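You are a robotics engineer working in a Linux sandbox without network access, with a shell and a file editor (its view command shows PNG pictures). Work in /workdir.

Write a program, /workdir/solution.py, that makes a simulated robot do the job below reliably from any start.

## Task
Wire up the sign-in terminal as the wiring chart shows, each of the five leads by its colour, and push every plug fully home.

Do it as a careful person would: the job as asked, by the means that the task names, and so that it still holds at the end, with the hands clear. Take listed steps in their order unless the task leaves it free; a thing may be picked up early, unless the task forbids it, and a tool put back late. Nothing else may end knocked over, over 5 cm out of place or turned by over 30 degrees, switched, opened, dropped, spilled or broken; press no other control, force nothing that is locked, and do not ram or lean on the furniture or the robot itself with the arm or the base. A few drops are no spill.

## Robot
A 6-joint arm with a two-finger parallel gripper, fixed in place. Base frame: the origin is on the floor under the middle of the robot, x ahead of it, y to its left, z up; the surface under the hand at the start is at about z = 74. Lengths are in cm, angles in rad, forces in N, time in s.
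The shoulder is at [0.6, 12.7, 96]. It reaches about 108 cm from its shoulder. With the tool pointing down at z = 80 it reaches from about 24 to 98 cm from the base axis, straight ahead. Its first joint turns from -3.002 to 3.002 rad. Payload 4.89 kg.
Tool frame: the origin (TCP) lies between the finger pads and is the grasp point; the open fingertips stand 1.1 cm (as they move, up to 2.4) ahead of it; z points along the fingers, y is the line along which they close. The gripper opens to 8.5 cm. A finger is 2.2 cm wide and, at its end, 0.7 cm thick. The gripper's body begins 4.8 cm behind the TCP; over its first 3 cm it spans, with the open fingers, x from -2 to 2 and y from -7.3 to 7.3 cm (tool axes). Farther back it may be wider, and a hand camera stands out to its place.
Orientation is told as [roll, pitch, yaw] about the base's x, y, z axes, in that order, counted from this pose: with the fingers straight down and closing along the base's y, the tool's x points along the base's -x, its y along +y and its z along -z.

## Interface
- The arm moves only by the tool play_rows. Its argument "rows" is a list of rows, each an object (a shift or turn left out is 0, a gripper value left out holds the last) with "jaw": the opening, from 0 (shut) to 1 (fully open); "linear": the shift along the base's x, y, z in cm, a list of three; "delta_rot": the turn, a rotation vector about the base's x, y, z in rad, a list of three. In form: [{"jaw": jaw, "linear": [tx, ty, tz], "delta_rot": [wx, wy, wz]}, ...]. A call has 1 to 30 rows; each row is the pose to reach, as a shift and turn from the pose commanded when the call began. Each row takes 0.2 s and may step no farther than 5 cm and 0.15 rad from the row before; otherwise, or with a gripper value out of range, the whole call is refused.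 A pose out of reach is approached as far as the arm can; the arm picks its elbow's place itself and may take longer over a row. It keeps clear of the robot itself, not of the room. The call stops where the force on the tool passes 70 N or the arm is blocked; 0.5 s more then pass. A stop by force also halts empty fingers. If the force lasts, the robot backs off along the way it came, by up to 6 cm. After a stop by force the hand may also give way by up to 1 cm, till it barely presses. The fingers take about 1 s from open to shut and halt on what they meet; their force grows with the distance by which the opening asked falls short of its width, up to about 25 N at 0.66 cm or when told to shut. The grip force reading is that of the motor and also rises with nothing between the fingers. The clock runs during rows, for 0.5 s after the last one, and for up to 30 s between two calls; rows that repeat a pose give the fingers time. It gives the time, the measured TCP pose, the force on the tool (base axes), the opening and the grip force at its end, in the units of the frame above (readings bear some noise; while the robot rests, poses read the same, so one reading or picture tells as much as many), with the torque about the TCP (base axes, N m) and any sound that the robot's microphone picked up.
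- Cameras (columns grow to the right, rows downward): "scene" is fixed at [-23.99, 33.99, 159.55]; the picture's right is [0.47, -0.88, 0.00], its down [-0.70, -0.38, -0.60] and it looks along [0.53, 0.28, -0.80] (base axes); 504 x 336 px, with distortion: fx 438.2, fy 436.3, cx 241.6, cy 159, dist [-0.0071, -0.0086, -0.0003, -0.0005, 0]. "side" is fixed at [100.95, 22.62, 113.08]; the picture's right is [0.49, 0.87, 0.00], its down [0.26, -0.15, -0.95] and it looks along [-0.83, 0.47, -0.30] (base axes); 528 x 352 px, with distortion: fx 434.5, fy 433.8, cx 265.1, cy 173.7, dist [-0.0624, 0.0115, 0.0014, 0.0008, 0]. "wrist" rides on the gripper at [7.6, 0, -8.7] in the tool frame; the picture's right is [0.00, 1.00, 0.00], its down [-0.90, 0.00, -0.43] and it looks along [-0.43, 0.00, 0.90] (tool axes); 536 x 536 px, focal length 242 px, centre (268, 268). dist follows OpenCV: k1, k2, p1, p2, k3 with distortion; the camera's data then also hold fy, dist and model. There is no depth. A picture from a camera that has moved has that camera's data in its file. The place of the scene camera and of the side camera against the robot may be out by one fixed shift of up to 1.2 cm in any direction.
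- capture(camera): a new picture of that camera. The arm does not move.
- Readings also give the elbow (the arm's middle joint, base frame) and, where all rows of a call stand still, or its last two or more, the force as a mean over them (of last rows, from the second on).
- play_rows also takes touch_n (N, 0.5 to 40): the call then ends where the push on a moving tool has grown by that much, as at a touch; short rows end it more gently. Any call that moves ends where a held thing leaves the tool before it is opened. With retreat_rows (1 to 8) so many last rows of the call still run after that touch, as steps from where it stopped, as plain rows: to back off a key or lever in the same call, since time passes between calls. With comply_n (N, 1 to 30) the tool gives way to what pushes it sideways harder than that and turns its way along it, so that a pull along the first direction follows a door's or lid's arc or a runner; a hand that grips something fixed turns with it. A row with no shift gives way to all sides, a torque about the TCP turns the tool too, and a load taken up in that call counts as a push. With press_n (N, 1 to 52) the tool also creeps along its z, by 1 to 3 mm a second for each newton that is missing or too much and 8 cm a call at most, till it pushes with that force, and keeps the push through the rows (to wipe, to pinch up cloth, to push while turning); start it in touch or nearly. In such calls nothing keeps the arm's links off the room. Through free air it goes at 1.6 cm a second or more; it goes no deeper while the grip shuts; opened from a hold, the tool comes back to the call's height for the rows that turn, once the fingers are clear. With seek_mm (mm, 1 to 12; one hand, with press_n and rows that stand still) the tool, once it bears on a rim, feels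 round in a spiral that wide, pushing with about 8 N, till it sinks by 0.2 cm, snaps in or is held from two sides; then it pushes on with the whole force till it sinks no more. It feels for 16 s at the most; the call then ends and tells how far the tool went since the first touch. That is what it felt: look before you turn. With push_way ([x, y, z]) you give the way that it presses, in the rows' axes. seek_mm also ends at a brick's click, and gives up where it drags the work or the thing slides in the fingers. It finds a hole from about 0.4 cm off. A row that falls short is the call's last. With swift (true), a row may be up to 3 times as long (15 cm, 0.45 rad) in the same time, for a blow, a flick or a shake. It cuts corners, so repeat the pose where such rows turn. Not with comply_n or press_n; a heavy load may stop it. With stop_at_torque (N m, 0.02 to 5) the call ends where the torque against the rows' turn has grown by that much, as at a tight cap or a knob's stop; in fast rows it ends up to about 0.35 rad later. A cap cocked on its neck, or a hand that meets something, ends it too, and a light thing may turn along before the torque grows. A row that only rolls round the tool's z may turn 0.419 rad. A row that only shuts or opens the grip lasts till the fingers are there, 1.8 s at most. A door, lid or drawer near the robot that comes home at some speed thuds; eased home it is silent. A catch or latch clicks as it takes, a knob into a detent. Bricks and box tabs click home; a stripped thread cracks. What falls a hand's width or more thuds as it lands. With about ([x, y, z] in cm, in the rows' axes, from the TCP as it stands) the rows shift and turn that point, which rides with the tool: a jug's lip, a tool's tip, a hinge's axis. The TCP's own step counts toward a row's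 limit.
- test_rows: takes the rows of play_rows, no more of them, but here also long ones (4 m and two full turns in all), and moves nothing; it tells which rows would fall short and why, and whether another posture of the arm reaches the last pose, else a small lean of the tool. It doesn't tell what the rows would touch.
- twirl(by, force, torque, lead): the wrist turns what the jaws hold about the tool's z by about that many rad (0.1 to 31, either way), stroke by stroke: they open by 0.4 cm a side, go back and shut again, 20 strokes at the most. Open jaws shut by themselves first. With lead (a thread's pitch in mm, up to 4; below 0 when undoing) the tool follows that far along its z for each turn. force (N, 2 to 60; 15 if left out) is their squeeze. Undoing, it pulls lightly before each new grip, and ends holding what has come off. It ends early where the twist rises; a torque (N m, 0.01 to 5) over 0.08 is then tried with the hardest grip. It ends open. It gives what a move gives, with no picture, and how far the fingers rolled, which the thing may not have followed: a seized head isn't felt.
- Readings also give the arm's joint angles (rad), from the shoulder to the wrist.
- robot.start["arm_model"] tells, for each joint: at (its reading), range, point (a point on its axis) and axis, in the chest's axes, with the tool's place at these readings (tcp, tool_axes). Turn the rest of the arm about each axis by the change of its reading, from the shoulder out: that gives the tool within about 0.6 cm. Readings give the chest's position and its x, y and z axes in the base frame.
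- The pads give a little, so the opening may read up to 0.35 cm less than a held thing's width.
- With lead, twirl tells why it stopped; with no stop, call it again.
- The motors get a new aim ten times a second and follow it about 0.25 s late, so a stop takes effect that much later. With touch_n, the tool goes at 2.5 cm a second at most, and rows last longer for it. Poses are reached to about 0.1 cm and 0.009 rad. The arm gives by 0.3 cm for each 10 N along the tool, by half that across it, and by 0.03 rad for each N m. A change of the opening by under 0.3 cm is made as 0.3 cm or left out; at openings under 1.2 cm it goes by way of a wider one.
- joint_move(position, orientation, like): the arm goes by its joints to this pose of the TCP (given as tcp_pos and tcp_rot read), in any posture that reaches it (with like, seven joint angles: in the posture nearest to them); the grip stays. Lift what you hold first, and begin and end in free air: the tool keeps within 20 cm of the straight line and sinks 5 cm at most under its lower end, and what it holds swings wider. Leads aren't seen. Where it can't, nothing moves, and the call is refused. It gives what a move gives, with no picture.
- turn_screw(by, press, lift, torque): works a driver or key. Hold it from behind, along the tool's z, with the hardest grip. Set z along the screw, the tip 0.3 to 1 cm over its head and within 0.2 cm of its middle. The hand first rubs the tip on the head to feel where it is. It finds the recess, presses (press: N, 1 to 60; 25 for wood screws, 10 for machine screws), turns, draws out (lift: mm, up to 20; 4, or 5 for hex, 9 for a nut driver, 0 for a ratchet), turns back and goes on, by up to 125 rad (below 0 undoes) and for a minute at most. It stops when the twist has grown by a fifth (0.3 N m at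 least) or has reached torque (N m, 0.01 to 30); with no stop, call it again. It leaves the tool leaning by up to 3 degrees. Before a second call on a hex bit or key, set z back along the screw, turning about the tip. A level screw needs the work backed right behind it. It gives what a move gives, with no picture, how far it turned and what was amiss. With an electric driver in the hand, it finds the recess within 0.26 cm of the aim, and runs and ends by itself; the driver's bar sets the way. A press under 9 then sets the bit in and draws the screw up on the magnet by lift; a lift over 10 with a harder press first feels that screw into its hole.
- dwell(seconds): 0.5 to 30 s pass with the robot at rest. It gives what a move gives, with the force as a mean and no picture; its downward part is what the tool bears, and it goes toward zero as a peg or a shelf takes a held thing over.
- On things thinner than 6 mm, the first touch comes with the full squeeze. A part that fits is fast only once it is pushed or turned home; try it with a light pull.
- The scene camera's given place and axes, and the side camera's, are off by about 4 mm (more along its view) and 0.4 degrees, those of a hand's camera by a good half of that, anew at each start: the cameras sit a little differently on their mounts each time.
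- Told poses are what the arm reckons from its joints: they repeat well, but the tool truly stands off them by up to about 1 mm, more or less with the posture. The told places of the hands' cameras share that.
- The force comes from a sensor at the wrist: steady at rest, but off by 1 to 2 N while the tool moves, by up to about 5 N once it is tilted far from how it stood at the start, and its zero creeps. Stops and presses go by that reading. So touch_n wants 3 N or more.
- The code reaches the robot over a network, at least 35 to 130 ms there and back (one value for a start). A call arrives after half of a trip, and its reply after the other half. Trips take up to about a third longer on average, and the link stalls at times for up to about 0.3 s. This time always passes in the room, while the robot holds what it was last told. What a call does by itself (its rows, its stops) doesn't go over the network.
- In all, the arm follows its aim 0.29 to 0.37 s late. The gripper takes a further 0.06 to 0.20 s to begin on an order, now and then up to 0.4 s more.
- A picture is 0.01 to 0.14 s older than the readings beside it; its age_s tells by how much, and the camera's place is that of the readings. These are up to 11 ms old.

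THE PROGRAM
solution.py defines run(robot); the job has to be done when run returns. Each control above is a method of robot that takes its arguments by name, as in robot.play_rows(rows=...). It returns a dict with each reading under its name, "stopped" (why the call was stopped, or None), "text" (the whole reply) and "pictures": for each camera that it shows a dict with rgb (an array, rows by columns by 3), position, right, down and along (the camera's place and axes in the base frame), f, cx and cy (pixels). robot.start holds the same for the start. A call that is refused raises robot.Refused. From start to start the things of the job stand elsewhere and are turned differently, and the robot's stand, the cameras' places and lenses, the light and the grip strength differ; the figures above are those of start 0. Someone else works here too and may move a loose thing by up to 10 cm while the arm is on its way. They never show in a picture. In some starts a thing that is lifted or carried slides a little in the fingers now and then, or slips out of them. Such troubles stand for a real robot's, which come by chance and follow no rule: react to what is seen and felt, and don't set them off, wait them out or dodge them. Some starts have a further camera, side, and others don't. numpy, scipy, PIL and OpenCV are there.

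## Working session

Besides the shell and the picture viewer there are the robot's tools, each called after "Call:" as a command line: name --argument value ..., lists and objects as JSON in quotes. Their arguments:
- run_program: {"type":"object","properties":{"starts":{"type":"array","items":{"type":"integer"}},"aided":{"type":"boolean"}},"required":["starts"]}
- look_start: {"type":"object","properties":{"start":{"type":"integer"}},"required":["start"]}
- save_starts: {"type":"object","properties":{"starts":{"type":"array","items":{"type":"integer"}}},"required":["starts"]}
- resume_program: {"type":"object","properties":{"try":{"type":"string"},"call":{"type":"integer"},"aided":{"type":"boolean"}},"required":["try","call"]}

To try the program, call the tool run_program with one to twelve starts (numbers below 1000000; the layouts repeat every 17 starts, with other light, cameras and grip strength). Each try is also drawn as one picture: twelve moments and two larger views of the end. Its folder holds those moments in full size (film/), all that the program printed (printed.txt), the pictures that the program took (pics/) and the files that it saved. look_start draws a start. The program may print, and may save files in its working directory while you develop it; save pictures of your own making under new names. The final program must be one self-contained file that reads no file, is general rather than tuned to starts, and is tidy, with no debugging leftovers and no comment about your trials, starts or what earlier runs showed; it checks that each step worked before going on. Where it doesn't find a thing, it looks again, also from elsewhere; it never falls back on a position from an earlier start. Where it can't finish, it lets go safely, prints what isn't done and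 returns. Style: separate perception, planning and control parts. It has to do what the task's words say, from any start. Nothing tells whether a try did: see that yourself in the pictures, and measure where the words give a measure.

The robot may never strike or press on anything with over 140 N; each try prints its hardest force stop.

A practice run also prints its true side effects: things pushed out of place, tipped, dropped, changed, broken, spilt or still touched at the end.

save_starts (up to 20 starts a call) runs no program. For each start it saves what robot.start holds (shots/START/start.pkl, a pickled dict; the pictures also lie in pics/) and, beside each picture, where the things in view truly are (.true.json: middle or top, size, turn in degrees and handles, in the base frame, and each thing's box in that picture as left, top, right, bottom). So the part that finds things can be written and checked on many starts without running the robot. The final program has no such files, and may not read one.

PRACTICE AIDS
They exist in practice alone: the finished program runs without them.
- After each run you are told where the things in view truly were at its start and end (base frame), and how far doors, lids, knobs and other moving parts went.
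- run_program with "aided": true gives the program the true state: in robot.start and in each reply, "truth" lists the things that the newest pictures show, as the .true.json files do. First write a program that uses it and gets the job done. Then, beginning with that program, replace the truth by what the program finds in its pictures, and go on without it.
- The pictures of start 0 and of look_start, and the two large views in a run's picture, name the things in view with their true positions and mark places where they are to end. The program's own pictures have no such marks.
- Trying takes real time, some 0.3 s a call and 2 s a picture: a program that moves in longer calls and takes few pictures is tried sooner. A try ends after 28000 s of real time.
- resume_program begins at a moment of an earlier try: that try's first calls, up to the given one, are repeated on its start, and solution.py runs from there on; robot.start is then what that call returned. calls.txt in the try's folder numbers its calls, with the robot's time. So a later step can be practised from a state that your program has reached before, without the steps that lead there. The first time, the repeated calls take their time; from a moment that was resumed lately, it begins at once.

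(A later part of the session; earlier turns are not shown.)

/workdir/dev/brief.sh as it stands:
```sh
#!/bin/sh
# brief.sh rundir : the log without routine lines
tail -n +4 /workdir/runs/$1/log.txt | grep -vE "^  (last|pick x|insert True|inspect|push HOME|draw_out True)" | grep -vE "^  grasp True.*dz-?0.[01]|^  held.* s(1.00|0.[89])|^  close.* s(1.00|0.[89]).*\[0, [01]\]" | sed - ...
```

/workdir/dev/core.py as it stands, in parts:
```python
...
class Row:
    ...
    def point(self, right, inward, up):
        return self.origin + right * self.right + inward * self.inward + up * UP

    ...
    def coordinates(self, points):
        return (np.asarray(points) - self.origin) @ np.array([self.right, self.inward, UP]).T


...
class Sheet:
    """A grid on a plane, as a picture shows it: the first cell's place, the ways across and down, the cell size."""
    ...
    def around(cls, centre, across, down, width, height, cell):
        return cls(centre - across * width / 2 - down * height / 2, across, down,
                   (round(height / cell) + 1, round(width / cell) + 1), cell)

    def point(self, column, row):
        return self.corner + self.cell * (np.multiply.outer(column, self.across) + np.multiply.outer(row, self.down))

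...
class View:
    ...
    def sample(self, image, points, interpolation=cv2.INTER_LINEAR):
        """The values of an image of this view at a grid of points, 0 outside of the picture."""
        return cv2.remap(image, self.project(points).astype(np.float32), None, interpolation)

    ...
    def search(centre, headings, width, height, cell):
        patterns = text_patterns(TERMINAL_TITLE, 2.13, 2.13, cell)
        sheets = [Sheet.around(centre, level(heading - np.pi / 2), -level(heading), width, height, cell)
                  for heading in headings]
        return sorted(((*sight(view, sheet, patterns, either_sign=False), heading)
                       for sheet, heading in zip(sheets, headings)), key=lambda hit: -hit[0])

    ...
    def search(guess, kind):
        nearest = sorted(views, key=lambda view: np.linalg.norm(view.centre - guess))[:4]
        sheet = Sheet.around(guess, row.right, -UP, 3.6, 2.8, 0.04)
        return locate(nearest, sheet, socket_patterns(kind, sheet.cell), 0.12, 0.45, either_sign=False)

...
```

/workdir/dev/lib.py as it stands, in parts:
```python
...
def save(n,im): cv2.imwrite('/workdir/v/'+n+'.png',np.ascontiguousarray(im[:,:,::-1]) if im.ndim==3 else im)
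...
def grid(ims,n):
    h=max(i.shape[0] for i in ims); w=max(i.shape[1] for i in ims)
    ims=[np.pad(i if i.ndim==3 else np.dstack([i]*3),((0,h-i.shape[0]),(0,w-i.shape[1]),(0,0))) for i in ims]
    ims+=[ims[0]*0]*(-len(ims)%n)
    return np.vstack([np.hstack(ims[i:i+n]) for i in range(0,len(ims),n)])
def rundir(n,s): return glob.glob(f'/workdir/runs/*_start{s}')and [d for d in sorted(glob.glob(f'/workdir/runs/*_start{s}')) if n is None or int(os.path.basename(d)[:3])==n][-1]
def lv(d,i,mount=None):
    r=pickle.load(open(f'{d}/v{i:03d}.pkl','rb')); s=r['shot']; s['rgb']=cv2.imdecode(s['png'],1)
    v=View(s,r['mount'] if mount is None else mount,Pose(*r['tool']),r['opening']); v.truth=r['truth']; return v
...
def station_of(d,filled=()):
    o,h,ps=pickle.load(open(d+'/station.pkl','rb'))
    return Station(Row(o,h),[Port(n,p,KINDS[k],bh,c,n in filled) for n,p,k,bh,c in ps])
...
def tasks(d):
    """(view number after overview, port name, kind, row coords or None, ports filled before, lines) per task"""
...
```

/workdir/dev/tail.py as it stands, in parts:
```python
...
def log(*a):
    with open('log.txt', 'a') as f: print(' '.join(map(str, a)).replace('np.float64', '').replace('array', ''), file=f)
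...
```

View /workdir/runs/022_start25/film.png

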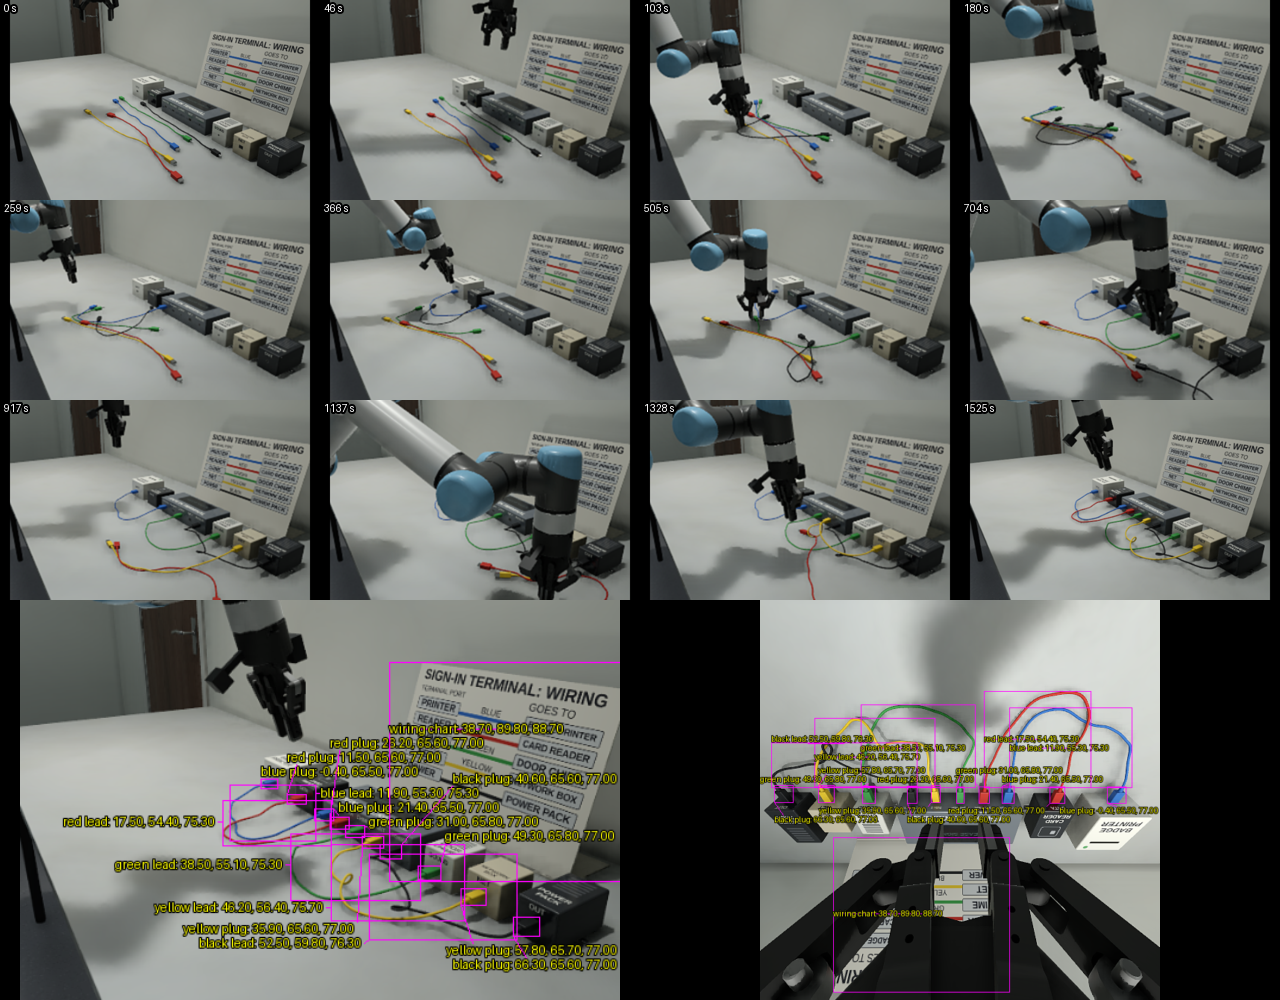

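```bash
cd /workdir; for s in 31 24; do echo == $s; dev/brief.sh 022_start$s 130; done
```

```text
== 31
mount [0.1324, -0.2204, 0.1819, 0.0032, -0.0004, -0.0005]
wiring blue red green yellow black True
station [46.43, 67.02, 74.18], 89.94, [-5.13, 0, 6.0, -19.85, 0, 6.0, 4.47, 1, 6.0, 26.47, 1, 6.0, -0.33, 2, 6.0, 17.98, 2, 6.2, -
TASK t100 v19 CHIME DRAW green [-20.6 -3.9 0.6] h178 r-1 s1.00 seen 10 of 10 sb0
 drawplan 9 end [-20.6 -3.9 0.6] [-14.5, -4.6, 2.6], 2.97, [-30. , -20.2, 2.6], 1.77
TASK t147 v24 POWER PACK connect black [ 22.6 -13. 0.6] h-1 r-0 s1.00 seen 10 of 10 sb0
 held t180 v29 x-0.06 z2.94 lean26.1 s0.64 err [ 0.14 -0.03 0.28] h0 tilt 89 z[78.4, 79.7] rise 5 w 1.39
TASK t219 v31 POWER DRAW black [ -3.5 -13. 0.6] h179 r-1 s0.98 seen 9 of 9 sb0
 drawplan 8 end [ -3.5 -13. 0.6] [ 6. , -13.4, 2.5], 3.14, [ 16.7, -16.2, 2.5], 3.01
TASK t262 v36 POWER connect black [ 6.8 -15.1 0.6] h168 r2 s1.00 seen 9 of 9 sb1
TASK t330 v43 BADGE PRINTER connect blue [-34.7 -5.6 0.6] h172 r0 s1.00 seen 8 of 8 sb0
TASK t396 v50 PRINTER DRAW blue [ 6.5 -10.6 0.7] h11 r-0 s0.69 seen 7 of 7 sb0
 drawplan 5 end [ 6.5 -10.6 0.7] [ -6.8, -11.7, 2.5], 0.0, [-22.8, -11.7, 2.5], -0.05
TASK t441 v55 PRINTER DRAW blue [ -9. -12.3 0.7] h3 r-1 s0.77 seen 7 of 7 sb1
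 drawplan 10 end [ -9. -12.3 0.7] [-22.3, -13.6, 2.5], 0.35, [-38.3, -13.6, 2.5], 0.28
TASK t485 v60 PRINTER connect blue [-24.6 -13. 0.7] h16 r1 s0.61 seen 7 of 7 sb2
TASK t552 v67 DOOR CHIME connect green [ 3.2 -8.5 0.6] h0 r-1 s1.00 seen 6 of 6 sb1
TASK t625 v74 CHIME DRAW green [-19.9 -19.1 0.7] h-152 r-0 s1.00 seen 5 of 5 sb0
 drawplan 10 end [-19.9 -19.1 0.7] [ -7.5, -14.4, 2.5], 3.32, [ 6.3, -22.4, 2.5], 2.73
TASK t667 v79 CHIME connect green [ -5. -15.8 0.7] h146 r-2 s1.00 seen 5 of 5 sb1
TASK t733 v86 NET connect yellow [-10.2 -17.5 0.6] h-179 r1 s1.00 seen 4 of 4 sb0
TASK t802 v93 NETWORK BOX DRAW yellow [ 36.1 -22. 0.6] h-9 r0 s1.00 seen 3 of 3 sb0
 drawplan 6 end [ 36.1 -22. 0.6] [ 31.9, -21.5, 2.5], -0.17, [ 25.8, -25. , 2.5], 0.33
TASK t842 v98 NETWORK BOX connect yellow [ 30. -23.5 0.6] h21 r0 s1.00 seen 3 of 3 sb1
TASK t912 v105 CARD READER connect red [ -8.9 -22.1 0.6] h-166 r0 s0.99 seen 2 of 2 sb0
TASK t979 v112 READER DRAW red [ 18. -17.2 0.6] h-4 r0 s0.89 seen 1 of 1 sb0
 drawplan 0 end [ 18. -17.2 0.6] None
 draw_out False
TASK t993 v117 READER DRAW red [ 17.9 -17.2 0.6] h-5 r-1 s0.90 seen 1 of 1 sb1
 drawplan 0 end [ 17.9 -17.2 0.6] None
 draw_out False
TASK t1007 v122 READER DRAW red [ 18. -17.2 0.6] h-5 r-1 s0.88 seen 1 of 1 sb2
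 drawplan 0 end [ 18. -17.2 0.6] None
 draw_out False
TASK t1021 v127 READER DRAW red [ 18. -17.2 0.6] h-7 r0 s0.92 seen 1 of 1 sb3
 drawplan 2 end [ 18. -17.2 0.6] [ 7.4, -15.4, 2.5], -0.17, [-13.9, -21.1, 2.5], 0.19
 move short t1045 v130 [32.55 45.92 78.15] 0.19 at [50.53 50.93 78.22] -0.12  5: TOUCH [] [0.7, 3.3, 0.7]
 put_back None
 draw_out False
TASK t1060 v132 READER connect red [ 17.9 -16.4 0.6] h-4 r-0 s0.68 seen 1 of 1 sb4
 close red [ 17.9 -16.5 0.8] h-4 r-3 s0.96 err [0.02 0.01 0.23] h-0 tilt 87 z[74.0, 75.4] [1, 1]
END t1144 v148 cpu142 []
== 24
wiring blue red green yellow black True
station [40.98, 71.91, 74.01], 89.97, [-4.68, 0, 6.0, -19.39, 0, 6.0, 4.9, 1, 6.0, 26.92, 1, 6.0, 0.11, 2, 6.0, 18.42, 2, 6.2, -9.
TASK t104 v29 DOOR CHIME DRAW green [13. -3.8 0.6] h-0 r1 s1.00 seen 10 of 10 sb0
 drawplan 8 end [13. -3.8 0.6] [ 8.4, -4.2, 2.6], 0.0, [ -3. , -15.5, 2.6], 0.75
TASK t146 v34 POWER DRAW black [-33.1 -3.5 0.6] h170 r-2 s1.00 seen 10 of 10 sb0
 drawplan 11 end [-33.1 -3.5 0.6] [-28.7, -4.5, 2.8], 2.97, [-28.7, -15.5, 2.8], 1.77
TASK t187 v39 POWER PACK connect black [ 8.5 -8.1 0.6] h6 r-1 s1.00 seen 10 of 10 sb1
 held t225 v44 x-0.14 z2.68 lean26.9 s0.78 err [ 0.02 -0.01 -0.06] h1 tilt 89 z[78.3, 79.6] rise -1 w 1.4
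TASK t259 v46 POWER DRAW black [ -3.8 -11.9 0.6] h168 r-1 s0.93 seen 9 of 9 sb0
 drawplan 7 end [ -3.8 -11.9 0.6] [ 0.9, -12.9, 2.5], 2.97, [ 12.2, -24.2, 2.5], 2.42
TASK t304 v51 POWER connect black [ 6.6 -25.2 0.7] h174 r-2 s0.98 seen 9 of 9 sb1
TASK t369 v58 CARD READER connect red [-13.9 -20.8 0.6] h-177 r-0 s1.00 seen 8 of 8 sb0
TASK t432 v65 READER DRAW red [ 19.6 -14.6 0.5] h-11 r1 s0.70 seen 7 of 7 sb0
 drawplan 1 end [ 19.6 -14.6 0.5] [ 1.5, -12.8, 2.5], -0.17, [-19.7, -18.5, 2.5], 0.05
 move short t453 v68 [42.48 59.16 77.99] -0.17 at [42.49 59.17 78. ] -0.17  3: the held thing left the tool; the commanded pose is
 put_back None
 draw_out False
TASK t467 v70 READER DRAW red [ 19.4 -14.6 0.6] h-10 r2 s0.68 seen 7 of 7 sb1
 drawplan 2 end [ 19.4 -14.6 0.6] [ 2.5, -13.1, 2.5], -0.17, [-16.6, -24.1, 2.5], 0.22
TASK t516 v75 READER DRAW red [ -1. -17.1 0.6] h32 r0 s1.00 seen 7 of 7 sb2
 drawplan 6 end [ -1. -17.1 0.6] [-15.9, -24.2, 2.5], 0.17, [-31.3, -20.1, 2.5], -0.21
TASK t566 v82 READER connect red [-15.1 -18.3 0.7] h14 r2 s1.00 seen 5 of 7 sb3
TASK t630 v89 BADGE PRINTER connect blue [-52.3 -18.2 0.6] h172 r1 s0.99 seen 6 of 6 sb0
 move short t654 v93 [-10.2 53.58 81.85] 3.01 at [-10.25 53.57 80.44] 3.02  5: the held thing left the tool; the commanded pose is
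TASK t666 v95 BADGE PRINTER connect blue [-52.3 -18.1 0.6] h172 r1 s0.97 seen 6 of 6 sb1
TASK t734 v102 PRINTER DRAW blue [ -6.2 -19.2 0.7] h3 r0 s0.95 seen 5 of 5 sb0
 drawplan 10 end [ -6.2 -19.2 0.7] [-21. , -21.6, 2.5], 0.35, [-32. , -21.6, 2.5], 0.27
TASK t773 v107 PRINTER DRAW blue [-16.2 -17.8 0.7] h20 r1 s0.96 seen 5 of 5 sb1
 drawplan 10 end [-16.2 -17.8 0.7] [-20.5, -19.5, 2.5], 0.35, [-24. , -25.5, 2.5], 0.85
TASK t809 v112 PRINTER connect blue [-20.6 -22.2 0.7] h48 r-0 s1.00 seen 5 of 5 sb2
TASK t871 v119 CHIME DRAW green [-19.4 -8.2 0.6] h-162 r-1 s1.00 seen 4 of 4 sb1
 drawplan 13 end [-19.4 -8.2 0.6] [-1. , -4.7, 2.6], 3.14, [ 14.6, -20.3, 2.6], 2.5
 draw_out False
TASK t901 v124 CHIME DRAW green [-19.2 -8.1 0.6] h-161 r0 s0.99 seen 4 of 4 sb2
 drawplan 12 end [-19.2 -8.1 0.6] [-0.6, -4.6, 2.6], 3.14, [ 15. , -20.1, 2.6], 2.51
TASK t943 v129 NETWORK BOX connect yellow [ 4.8 -18.2 0.6] h-7 r-3 s1.00 seen 4 of 4 sb0
TASK t1013 v136 NET DRAW yellow [-10.6 -19.6 0.8] h-168 r-3 s0.95 seen 3 of 3 sb0
 drawplan 6 end [-10.6 -19.6 0.8] [ -1.2, -17.2, 2.5], 3.49, [ 14.3, -21.3, 2.5], 3.1
TASK t1053 v141 NET connect yellow [ 5. -20.7 0.7] h145 r2 s1.00 seen 3 of 3 sb1
TASK t1115 v148 CHIME connect green [-1.3 -8.9 0.6] h139 r0 s1.00 seen 2 of 2 sb3
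TASK t1174 v155 DOOR CHIME connect green [ 22.5 -29.3 0.7] h-94 r-2 s1.00 seen 1 of 1 sb0
END t1260 v171 cpu156 []
```

```bash
cd /workdir; for s in 27 28 30 32 33; do echo == $s; dev/brief.sh 022_start$s 120 | grep -v "connect" ; done
```

```text
== 27
TASK t70 v16 CHIME DRAW green [-25.4 -3.9 0.6] h178 r-1 s1.00 seen 10 of 10 sb0
 drawplan 10 end [-25.4 -3.9 0.6] [-20.3, -4.6, 2.6], 2.97, [-20.3, -20.6, 2.6], 1.77
 held t147 v26 x-0.25 z2.59 lean25.7 s0.50 err [ 0.02 0.01 -0.08] h-0 tilt 91 z[78.3, 79.6] rise 0 w 1.41
TASK t318 v42 PRINTER DRAW blue [ 6.1 -15.2 0.7] h3 r-1 s0.80 seen 7 of 7 sb0
 drawplan 10 end [ 6.1 -15.2 0.7] [ -4.4, -14.8, 2.5], -0.17, [-20.4, -14.8, 2.5], -0.15
TASK t361 v47 PRINTER DRAW blue [-10. -16.6 0.7] h-8 r-3 s0.93 seen 7 of 7 sb1
 drawplan 8 end [-10. -16.6 0.7] [-18. , -15.8, 2.5], 0.0, [-26. , -29.6, 2.5], 0.94
 push JAMMED [-0.03 0.01] r-1 -0.86/2 -0.79/4 -0.73/6 -0.69/8 -0.63/12 -0.63/14 -0.62/18 -0.61/21 -0.52/21 -0.48/23 -0.4
 push JAMMED [-0.02 0.05] r-4 -0.83/2 -0.76/4 -0.68/6 -0.66/7 -0.66/11 -0.59/14 -0.55/15 -0.50/20 -0.48/21 -0.45/25 -0.4
TASK t800 v87 DOOR CHIME DRAW green [ 16. -11. 0.8] h13 r-3 s1.00 seen 2 of 2 sb1
 drawplan 11 end [ 16. -11. 0.8] [ 3.8, -13.2, 2.5], 0.35, [-10. , -21.2, 2.5], 0.59
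END t1000 v115 cpu94 []
== 28
TASK t69 v16 POWER DRAW black [-18. -2.5 0.6] h175 r-5 s1.00 seen 10 of 10 sb0
 drawplan 11 end [-18. -2.5 0.6] [-7.4, -4. , 2.6], 3.14, [ -3.2, -19.5, 2.6], 2.26
TASK t385 v49 CHIME DRAW green [-31.9 -8.1 0.6] h-176 r-2 s1.00 seen 6 of 6 sb0
 drawplan 9 end [-31.9 -8.1 0.6] [-27.1, -7.8, 2.5], 3.14, [-17.6, -13.3, 2.5], 2.62
TASK t426 v54 CHIME DRAW green [-23.4 -11.5 0.6] h167 r-0 s1.00 seen 6 of 6 sb1
 drawplan 14 end [-23.4 -11.5 0.6] [ -9. , -13. , 2.5], 3.32, [ 6.5, -17.1, 2.5], 3.22
TASK t537 v66 DOOR CHIME DRAW green [34.4 -7.7 0.6] h21 r-0 s0.89 seen 5 of 5 sb0
 drawplan 9 end [34.4 -7.7 0.6] [28.8, -9.7, 2.5], 0.35, [ 18.2, -12.6, 2.5], 0.28
TASK t578 v71 DOOR CHIME DRAW green [ 24.1 -10.5 0.6] h28 r-2 s1.00 seen 5 of 5 sb1
 drawplan 9 end [ 24.1 -10.5 0.6] [ 20.3, -12.5, 2.5], 0.52, [ 13.5, -10.7, 2.5], -0.06
 push JAMMED [0.01 0.17] r-0 -1.24/2 -1.19/2 -1.19/7 -1.17/9 -0.84/5 -0.62/3 -0.58/4 -0.57/7 -0.54/10 -0.48/13 -0.46/14 
 push ON_RIM [0.06 0. ] r-4 -1.26/3 -1.26/6 -1.27/9 -1.26/12 -1.26/7
 push ON_RIM [ 0.04 -0.21] r-4 -1.26/2 -1.26/4 -1.27/7 -1.28/13 -1.28/4
 push JAMMED [-0. 0.25] r-4 -1.04/2 -0.97/5 -0.94/6 -0.90/9 -0.85/12 -0.83/13 -0.67/12 -0.67/16 -0.66/20 -0.66/23 -0.64/
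END t1050 v120 cpu98 []
== 30
TASK t69 v16 CHIME DRAW green [-15.1 -3.2 0.6] h176 r-0 s1.00 seen 10 of 10 sb0
 drawplan 9 end [-15.1 -3.2 0.6] [-10. , -4. , 2.8], 2.97, [-15.7, -25.3, 2.8], 1.77
TASK t182 v28 PRINTER DRAW blue [ 6.8 -14.5 0.7] h4 r-0 s0.98 seen 9 of 9 sb0
 drawplan 4 end [ 6.8 -14.5 0.7] [ 0.5, -14.7, 2.5], 0.0, [-10.8, -26. , 2.5], 0.68
TASK t364 v47 POWER DRAW black [ -3.4 -11.9 0.6] h165 r1 s0.99 seen 7 of 7 sb0
 drawplan 13 end [ -3.4 -11.9 0.6] [ 11.7, -12.3, 2.5], 3.32, [ 27.2, -16.4, 2.5], 3.17
TASK t409 v52 POWER DRAW black [ 12.6 -11.8 0.6] h149 r-2 s1.00 seen 7 of 7 sb1
 drawplan 5 end [ 12.6 -11.8 0.6] [ 17.3, -14.6, 2.5], 2.62, [ 28.3, -14.6, 2.5], 3.07
TASK t449 v57 POWER DRAW black [ 22.8 -13.3 0.6] h148 r0 s1.00 seen 7 of 7 sb2
 drawplan 5 end [ 22.8 -13.3 0.6] [ 26.5, -15.8, 2.5], 2.44, [ 33.2, -17.6, 2.5], 2.7
TASK t630 v76 CHIME DRAW green [-15.7 -20.1 0.5] h160 r1 s1.00 seen 5 of 5 sb0
 drawplan 11 end [-15.7 -20.1 0.5] [-11.4, -21.5, 2.5], 2.79, [ -4.6, -23.4, 2.5], 2.85
TASK t878 v102 CARD READER DRAW red [-21.4 -16.4 0.6] h-175 r1 s1.00 seen 2 of 2 sb0
 drawplan 11 end [-21.4 -16.4 0.6] [-11.3, -16.1, 2.5], 3.14, [ -5.8, -25.6, 2.5], 2.47
TASK t978 v114 READER DRAW red [ 18.5 -10.6 0.7] h20 r0 s0.95 seen 1 of 1 sb0
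 drawplan 9 end [ 18.5 -10.6 0.7] [ -1.9, -12.2, 2.5], -0.17, [ -8.6, -14. , 2.5], -0.12
TASK t1015 v119 READER DRAW red [ 11.6 -11.1 0.7] h16 r1 s1.00 seen 1 of 1 sb1
 drawplan 13 end [ 11.6 -11.1 0.7] [ -3.3, -16.5, 2.5], 0.35, [-18.7, -20.6, 2.5], 0.3
END t1130 v140 cpu116 []
== 32
 close black [12.9 -7.6 0.6] h-6 r-0 s1.00 err [-0.08 0.07 0.05] h-0 tilt 90 z[74.0, 75.2] [1, 1]
 drawplan 11 end [12.9 -7.6 0.6] [ 5.5, -6.5, 2.5], -0.17, [ 8.4, -17.2, 2.5], 1.03
TASK t330 v45 READER DRAW red [18.5 -8.3 0.6] h12 r0 s1.00 seen 7 of 7 sb0
 drawplan 5 end [18.5 -8.3 0.6] [ -9.3, -11.6, 2.5], -0.17, [-25.3, -11.6, 2.5], -0.22
TASK t379 v50 READER DRAW red [ 3. -9.6 0.6] h3 r-1 s1.00 seen 7 of 7 sb1
 drawplan 7 end [ 3. -9.6 0.6] [-12.3, -10.9, 2.5], 0.17, [-20.1, -18.7, 2.5], 0.51
TASK t419 v55 READER DRAW red [ -6.8 -10.9 0.6] h33 r-2 s0.98 seen 7 of 7 sb2
 drawplan 7 end [ -6.8 -10.9 0.6] [-21.1, -18.9, 2.5], 0.0, [-31.7, -16.1, 2.5], -0.35
TASK t462 v60 READER DRAW red [-16.9 -12.9 0.7] h37 r-1 s0.93 seen 7 of 7 sb3
 drawplan 9 end [-16.9 -12.9 0.7] [-21. , -15.7, 2.5], 0.52, [-27. , -19.2, 2.5], 0.47
TASK t804 v95 POWER DRAW black [ -3.6 -13.6 0.6] h-176 r1 s0.89 seen 3 of 3 sb0
 drawplan 2 end [ -3.6 -13.6 0.6] [ 4.5, -12.9, 2.5], 3.14, [ 20.1, -28.4, 2.5], 2.34
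TASK t980 v114 PRINTER DRAW blue [ -3.5 -10.6 0.6] h48 r-1 s0.98 seen 1 of 1 sb0
 drawplan 10 end [ -3.5 -10.6 0.6] [-13.7, -18.5, 2.5], 0.35, [-34.9, -24.2, 2.5], 0.05
END t1106 v135 cpu114 []
== 33
TASK t69 v16 CHIME DRAW green [-30.5 -1. 0.6] h175 r-1 s1.00 seen 10 of 10 sb0
 drawplan 14 end [-30.5 -1. 0.6] [-2.5, -3.8, 2.6], 3.14, [ 8.5, -22.8, 2.6], 2.71
TASK t324 v42 PRINTER DRAW blue [ 6.3 -14. 0.8] h8 r4 s0.98 seen 7 of 7 sb0
 drawplan 6 end [ 6.3 -14. 0.8] [ -2.1, -14.6, 2.5], -0.17, [-23.4, -20.3, 2.5], 0.01
TASK t378 v49 PRINTER DRAW blue [-15.2 -18.3 0.7] h16 r1 s0.96 seen 6 of 7 sb1
 drawplan 8 end [-15.2 -18.3 0.7] [-25.3, -21.8, 2.5], 0.35, [-41.3, -21.8, 2.5], 0.1
 grasp True lean0.00 roll0.00 dz0.28 w 0.0 18.6
 draw_out False
TASK t414 v54 PRINTER DRAW blue [-15.2 -18.2 0.7] h18 r1 s1.00 seen 7 of 7 sb2
 drawplan 7 end [-15.2 -18.2 0.7] [-25. , -21.8, 2.5], 0.35, [-40.4, -26. , 2.5], 0.28
TASK t532 v66 POWER DRAW black [-31.3 -7.1 0.6] h107 r-0 s1.00 seen 6 of 6 sb0
 drawplan 7 end [-31.3 -7.1 0.6] [-30.5, -17.9, 2.5], 1.57, [-41.8, -29.2, 2.5], 0.99
 pick None
 pick None
TASK t775 v97 NET DRAW yellow [-22.9 -22. 0.6] h-160 r-0 s1.00 seen 4 of 4 sb0
 drawplan 6 end [-22.9 -22. 0.6] [-17.9, -20.4, 2.5], 3.32, [-11.9, -23.9, 2.5], 2.73
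TASK t812 v102 NETWORK BOX DRAW yellow [ 23. -12.8 0.6] h0 r-1 s1.00 seen 4 of 4 sb1
 drawplan 10 end [ 23. -12.8 0.6] [ 14.6, -12.9, 2.5], 0.0, [ 4. , -10.1, 2.5], -0.2
TASK t994 v121 POWER DRAW black [-36.5 -19.7 0.6] h81 r1 s1.00 seen 2 of 2 sb3
 drawplan 18 end [-36.5 -19.7 0.6] [-37.2, -24.7, 2.5], 1.4, [-26.2, -24.7, 2.5], 2.6
TASK t1032 v126 POWER PACK DRAW black [-10.6 -2.7 0.6] h84 r0 s0.79 seen 2 of 2 sb4
 drawplan 13 end [-10.6 -2.7 0.6] [-14.2, -21.1, 2.5], 1.22, [-29.7, -25.2, 2.5], 0.67
END t1232 v154 cpu130 []
```

```bash
cd /workdir/dev; cat > t20.py <<'E'
from lib import *
n,s=int(sys.argv[1]),int(sys.argv[2]); a,b=int(sys.argv[3]),int(sys.argv[4])
d=rundir(n,s); st=station_of(d); row=st.row
ims=[]
def ortho(i):
    sh=Sheet.around(row.point(0,-15,0.3),row.right,-row.inward,100,42,0.16)
    vs=[lv(d,i-2),lv(d,i-1)]
    L=[(v.sample(v.rgb,sh.points),v.sample(v.unhidden,sh.points,cv2.INTER_NEAREST)) for v in vs]
    u=row.coordinates(sh.points)[...,0]
    first=(u>0)&(L[0][1]>0)|(L[1][1]==0)
    return np.where(first[...,None],L[0][0],L[1][0])
for t in tasks(d):
    if a<=t[0]<=b:
        im=np.ascontiguousarray(ortho(t[0])); cv2.putText(im,f'v{t[0]} {t[1]} {t[2]}',(5,255),0,0.5,(255,0,255),1); ims.append(im)
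save('o',grid(ims,2))
E
python t20.py 22 25 80 170
```

```text
(no output)
```

View /workdir/v/o.png

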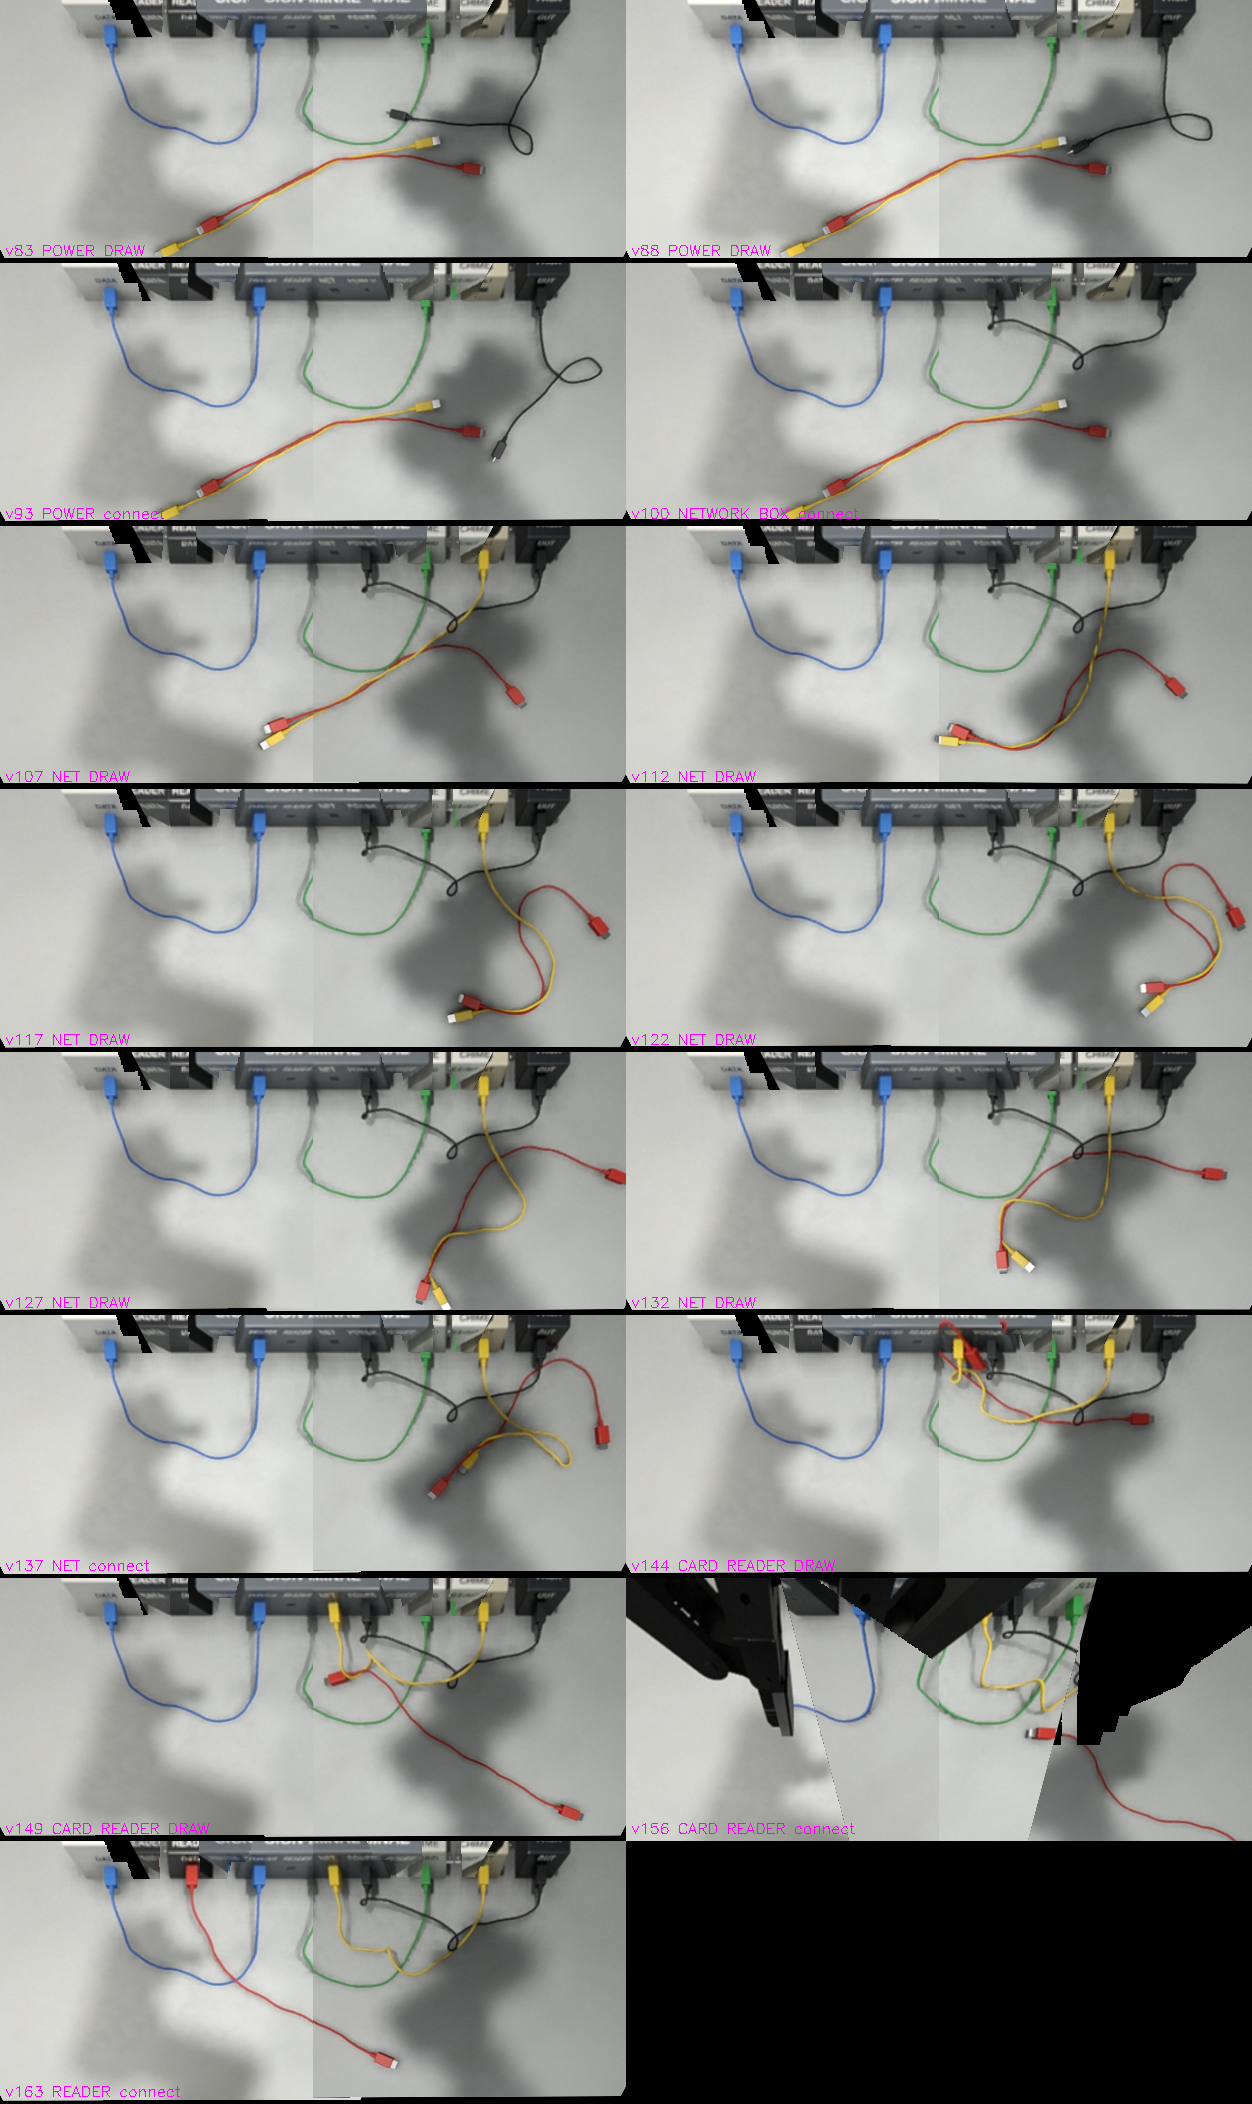

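```bash
cd /workdir/dev; python t20.py 22 31 84 170; python - <<'E'
from lib import *
d=rundir(22,31)
o=cv2.imread('/workdir/v/o.png')[:,:,::-1]
ims=[lv(d,i).rgb for i in (141,143)]
save('o',grid([o,np.hstack(ims)],1))
E
```

```text
(no output)
```

View /workdir/v/o.png

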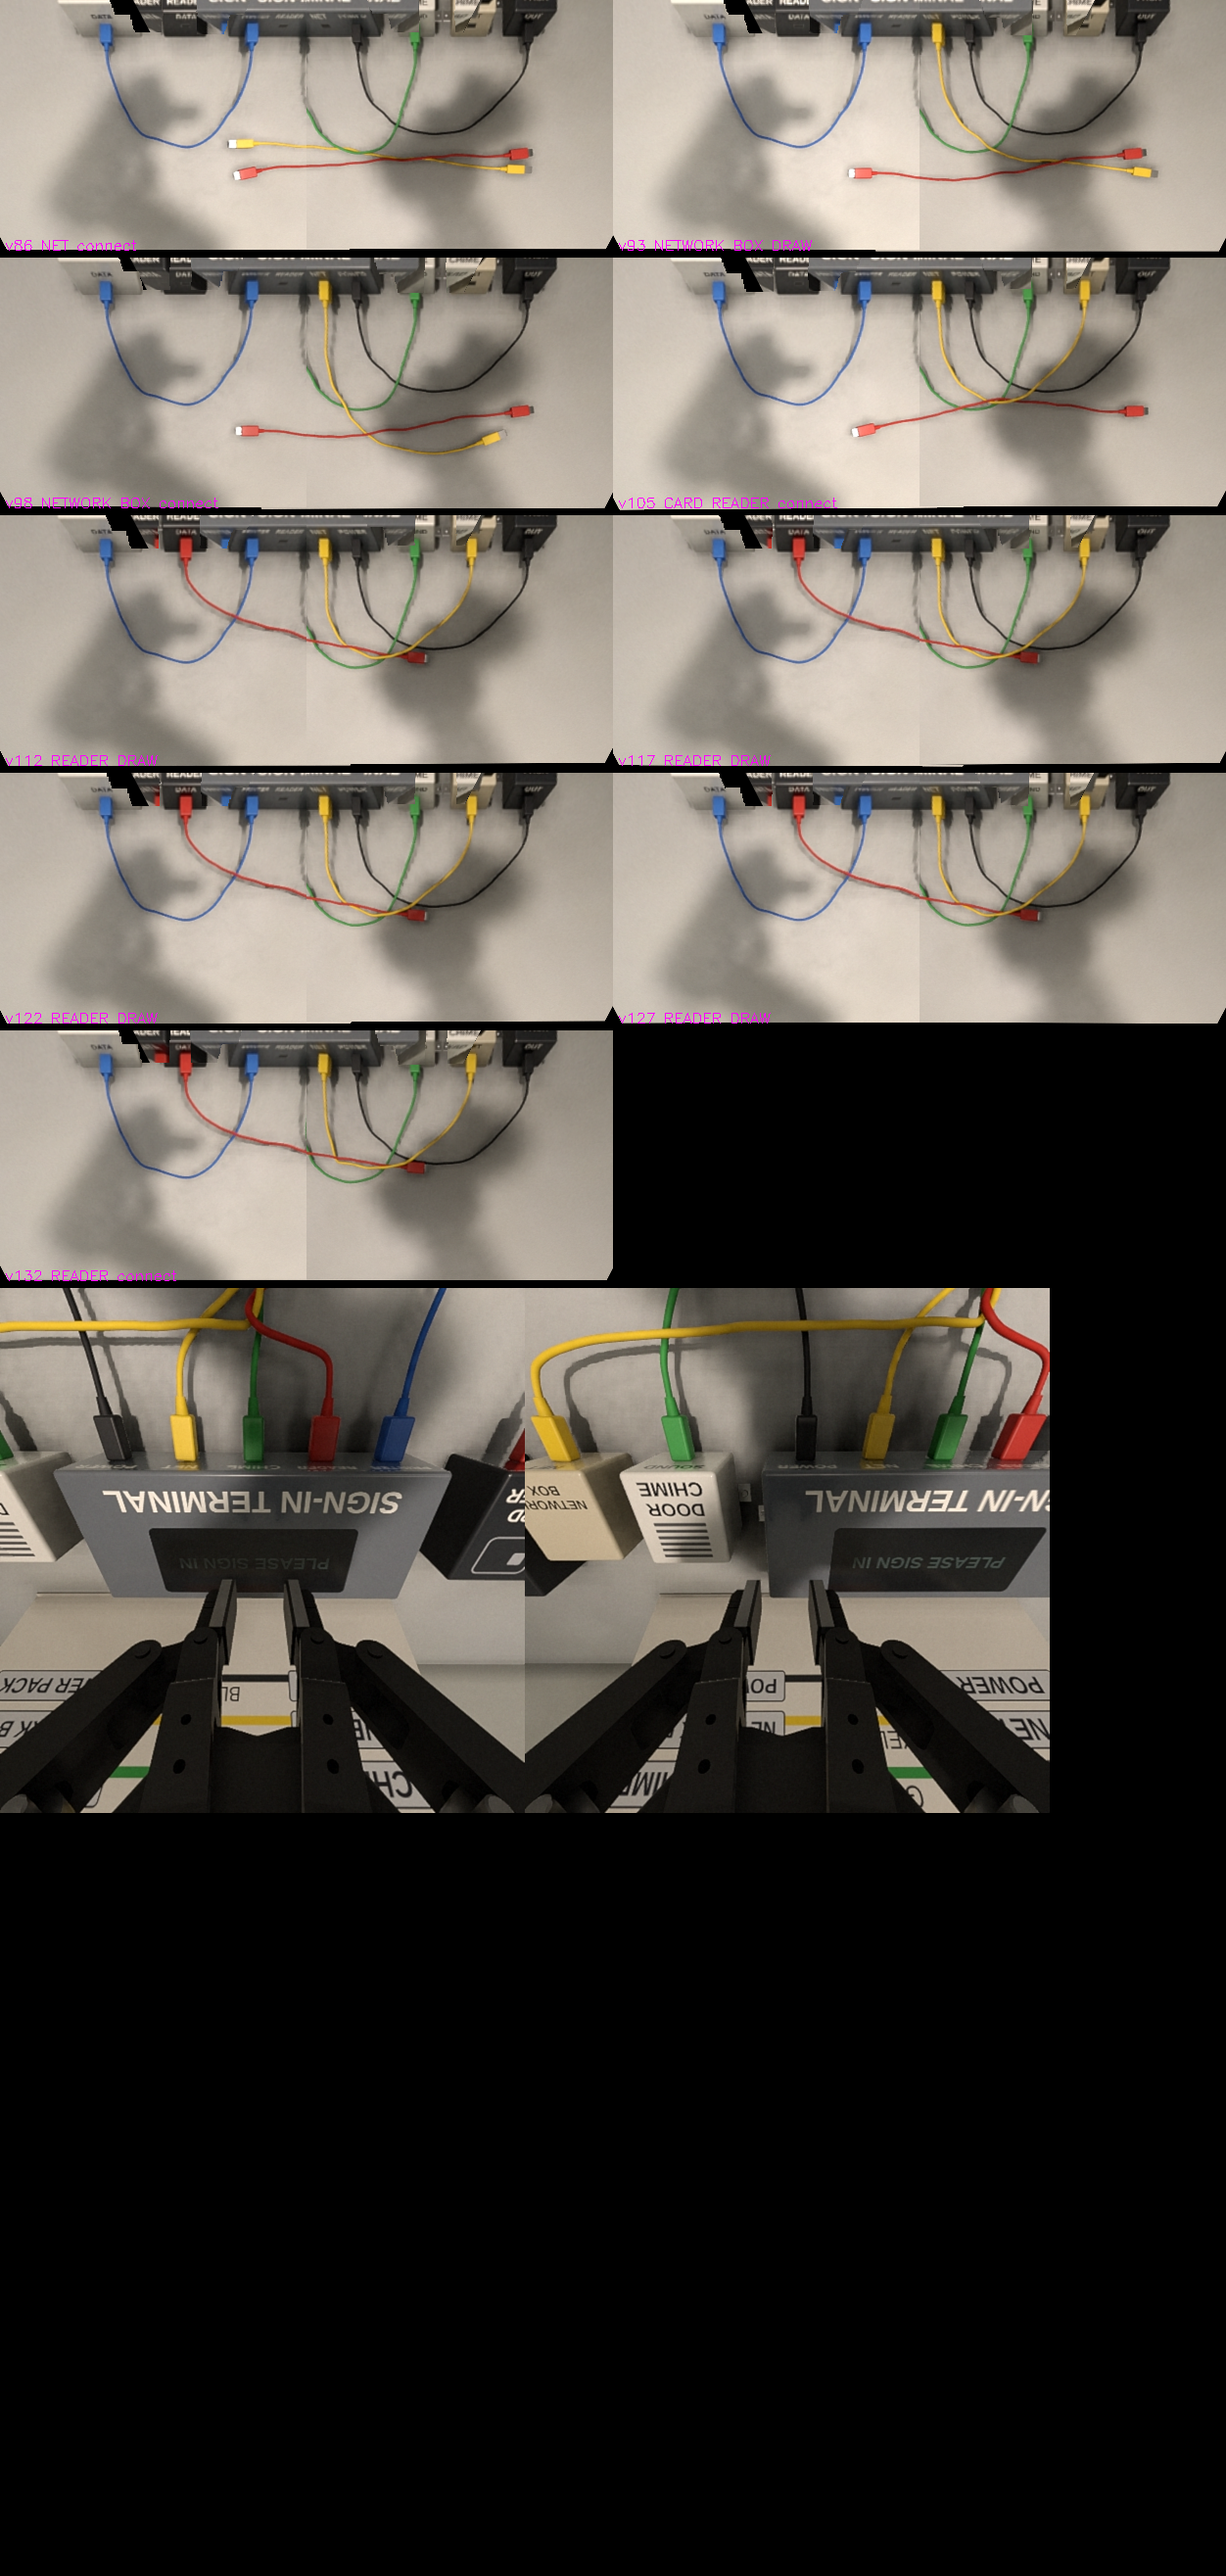

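```bash
cd /workdir; python - <<'E'
import re,glob,numpy as np
rows=[]
for f in sorted(glob.glob('runs/02[12]_*/log.txt')):
    L=[l for l in open(f) if l.startswith('  inspect')]
    out=[];i=0
    while i<len(L):
        g=[L[i]]; 
        if L[i].split()[1] in('green','black'): g.append(L[i+1])
        i+=len(g)
        b=max(g,key=lambda l:float(re.search(r' s([\d.]+)',l)[1]))
        x=float(re.search(r'\[ *(\S+)',b)[1]); s=float(re.search(r' s([\d.]+)',b)[1]); out.append((b.split()[1][:3],x,s))
    print(f.split('/')[1][4:],' '.join('%s%.2f/%.2f'%o for o in out))
E
grep -h -c "" runs/022_start25/calls.txt; tail -3 runs/022_start25/calls.txt | cut -c1-200; ls runs/022_start25/pics | head -5
```

```text
start1 blu0.01/1.00 red-0.09/1.00 blu0.01/1.00 red-0.06/0.92 gre-0.03/1.00 yel0.01/0.98 bla-0.02/1.00 gre0.02/1.00 yel0.03/0.95 bla-0.04/1.00
start2 blu0.00/1.00 red-0.04/1.00 blu-0.04/0.97 red-0.01/0.85 gre0.03/0.97 yel0.02/0.91 bla0.02/1.00 gre0.01/1.00 yel0.06/1.00 bla0.03/0.94
start4 blu0.04/1.00 red0.06/1.00 blu0.01/1.00 red0.05/0.88 gre0.03/0.98 yel0.07/0.88 bla0.02/1.00 gre0.02/1.00 yel0.15/0.84 bla-0.03/1.00
start5 blu0.06/1.00 red0.09/1.00 blu0.10/1.00 red0.10/0.92 gre0.00/1.00 yel0.09/0.85 bla0.05/1.00 gre-0.01/1.00 yel0.13/0.98 bla0.01/0.97
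start6 blu0.02/1.00 red0.03/1.00 blu0.03/1.00 red0.04/0.87 gre0.02/1.00 yel0.03/0.95 bla0.01/1.00 gre0.02/1.00 yel0.11/0.99 bla0.04/0.99
start9 blu0.02/1.00 red0.03/1.00 blu0.02/0.93 red0.04/0.86 gre0.04/0.99 yel0.04/0.99 bla0.01/1.00 gre0.04/1.00 yel0.06/0.99 bla0.01/1.00
start24 blu0.01/1.00 red0.04/1.00 blu0.01/1.00 red0.04/0.97 gre0.05/0.95 yel0.09/0.93 bla-0.01/1.00 gre-0.03/1.00 yel0.19/0.89 bla0.02/1.00
start25 blu-0.06/1.00 red0.02/1.00 blu0.02/1.00 red0.02/0.97 gre0.03/1.00 yel-0.06/0.96 bla0.00/1.00 gre0.04/1.00 yel0.07/1.00 bla0.03/0.99
start27 blu0.01/0.99 red-0.01/1.00 blu0.00/1.00 red0.04/0.88 gre0.02/1.00 yel-0.03/0.87 bla0.01/1.00 gre-0.02/1.00 yel0.13/1.00 bla0.01/1.00
start28 blu0.00/1.00 red0.01/1.00 blu0.04/1.00 red0.06/0.90 gre0.07/1.00 yel0.08/0.88 bla0.03/1.00 gre0.02/1.00 yel0.04/1.00 bla-0.00/0.97
start30 blu0.02/1.00 red0.00/1.00 blu0.01/1.00 red0.01/0.88 gre0.04/1.00 yel0.06/0.94 bla0.01/1.00 gre0.01/1.00 yel0.09/0.97 bla-0.01/0.95
start31 blu0.04/1.00 red0.06/1.00 blu0.02/1.00 red0.03/0.82 gre-0.02/0.97 yel0.02/0.81 bla0.03/1.00 gre0.07/0.95 yel0.17/0.95 bla0.02/1.00
start32 blu0.04/1.00 red0.04/1.00 blu0.05/1.00 red0.07/0.85 gre0.06/0.99 yel0.04/0.95 bla0.04/0.98 gre0.09/1.00 yel0.13/0.95 bla0.03/0.95
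start33 blu0.02/1.00 red0.00/1.00 blu0.04/0.99 red0.05/0.88 gre0.05/1.00 yel0.02/0.98 bla0.04/1.00 gre0.04/1.00 yel0.19/1.00 bla0.05/1.00
877
875 1521.7 s capture
876 1525.1 s play_rows
877 1525.2 s capture
000_scene.json
000_scene.png
000_side.json
000_side.png
000_wrist.json
```

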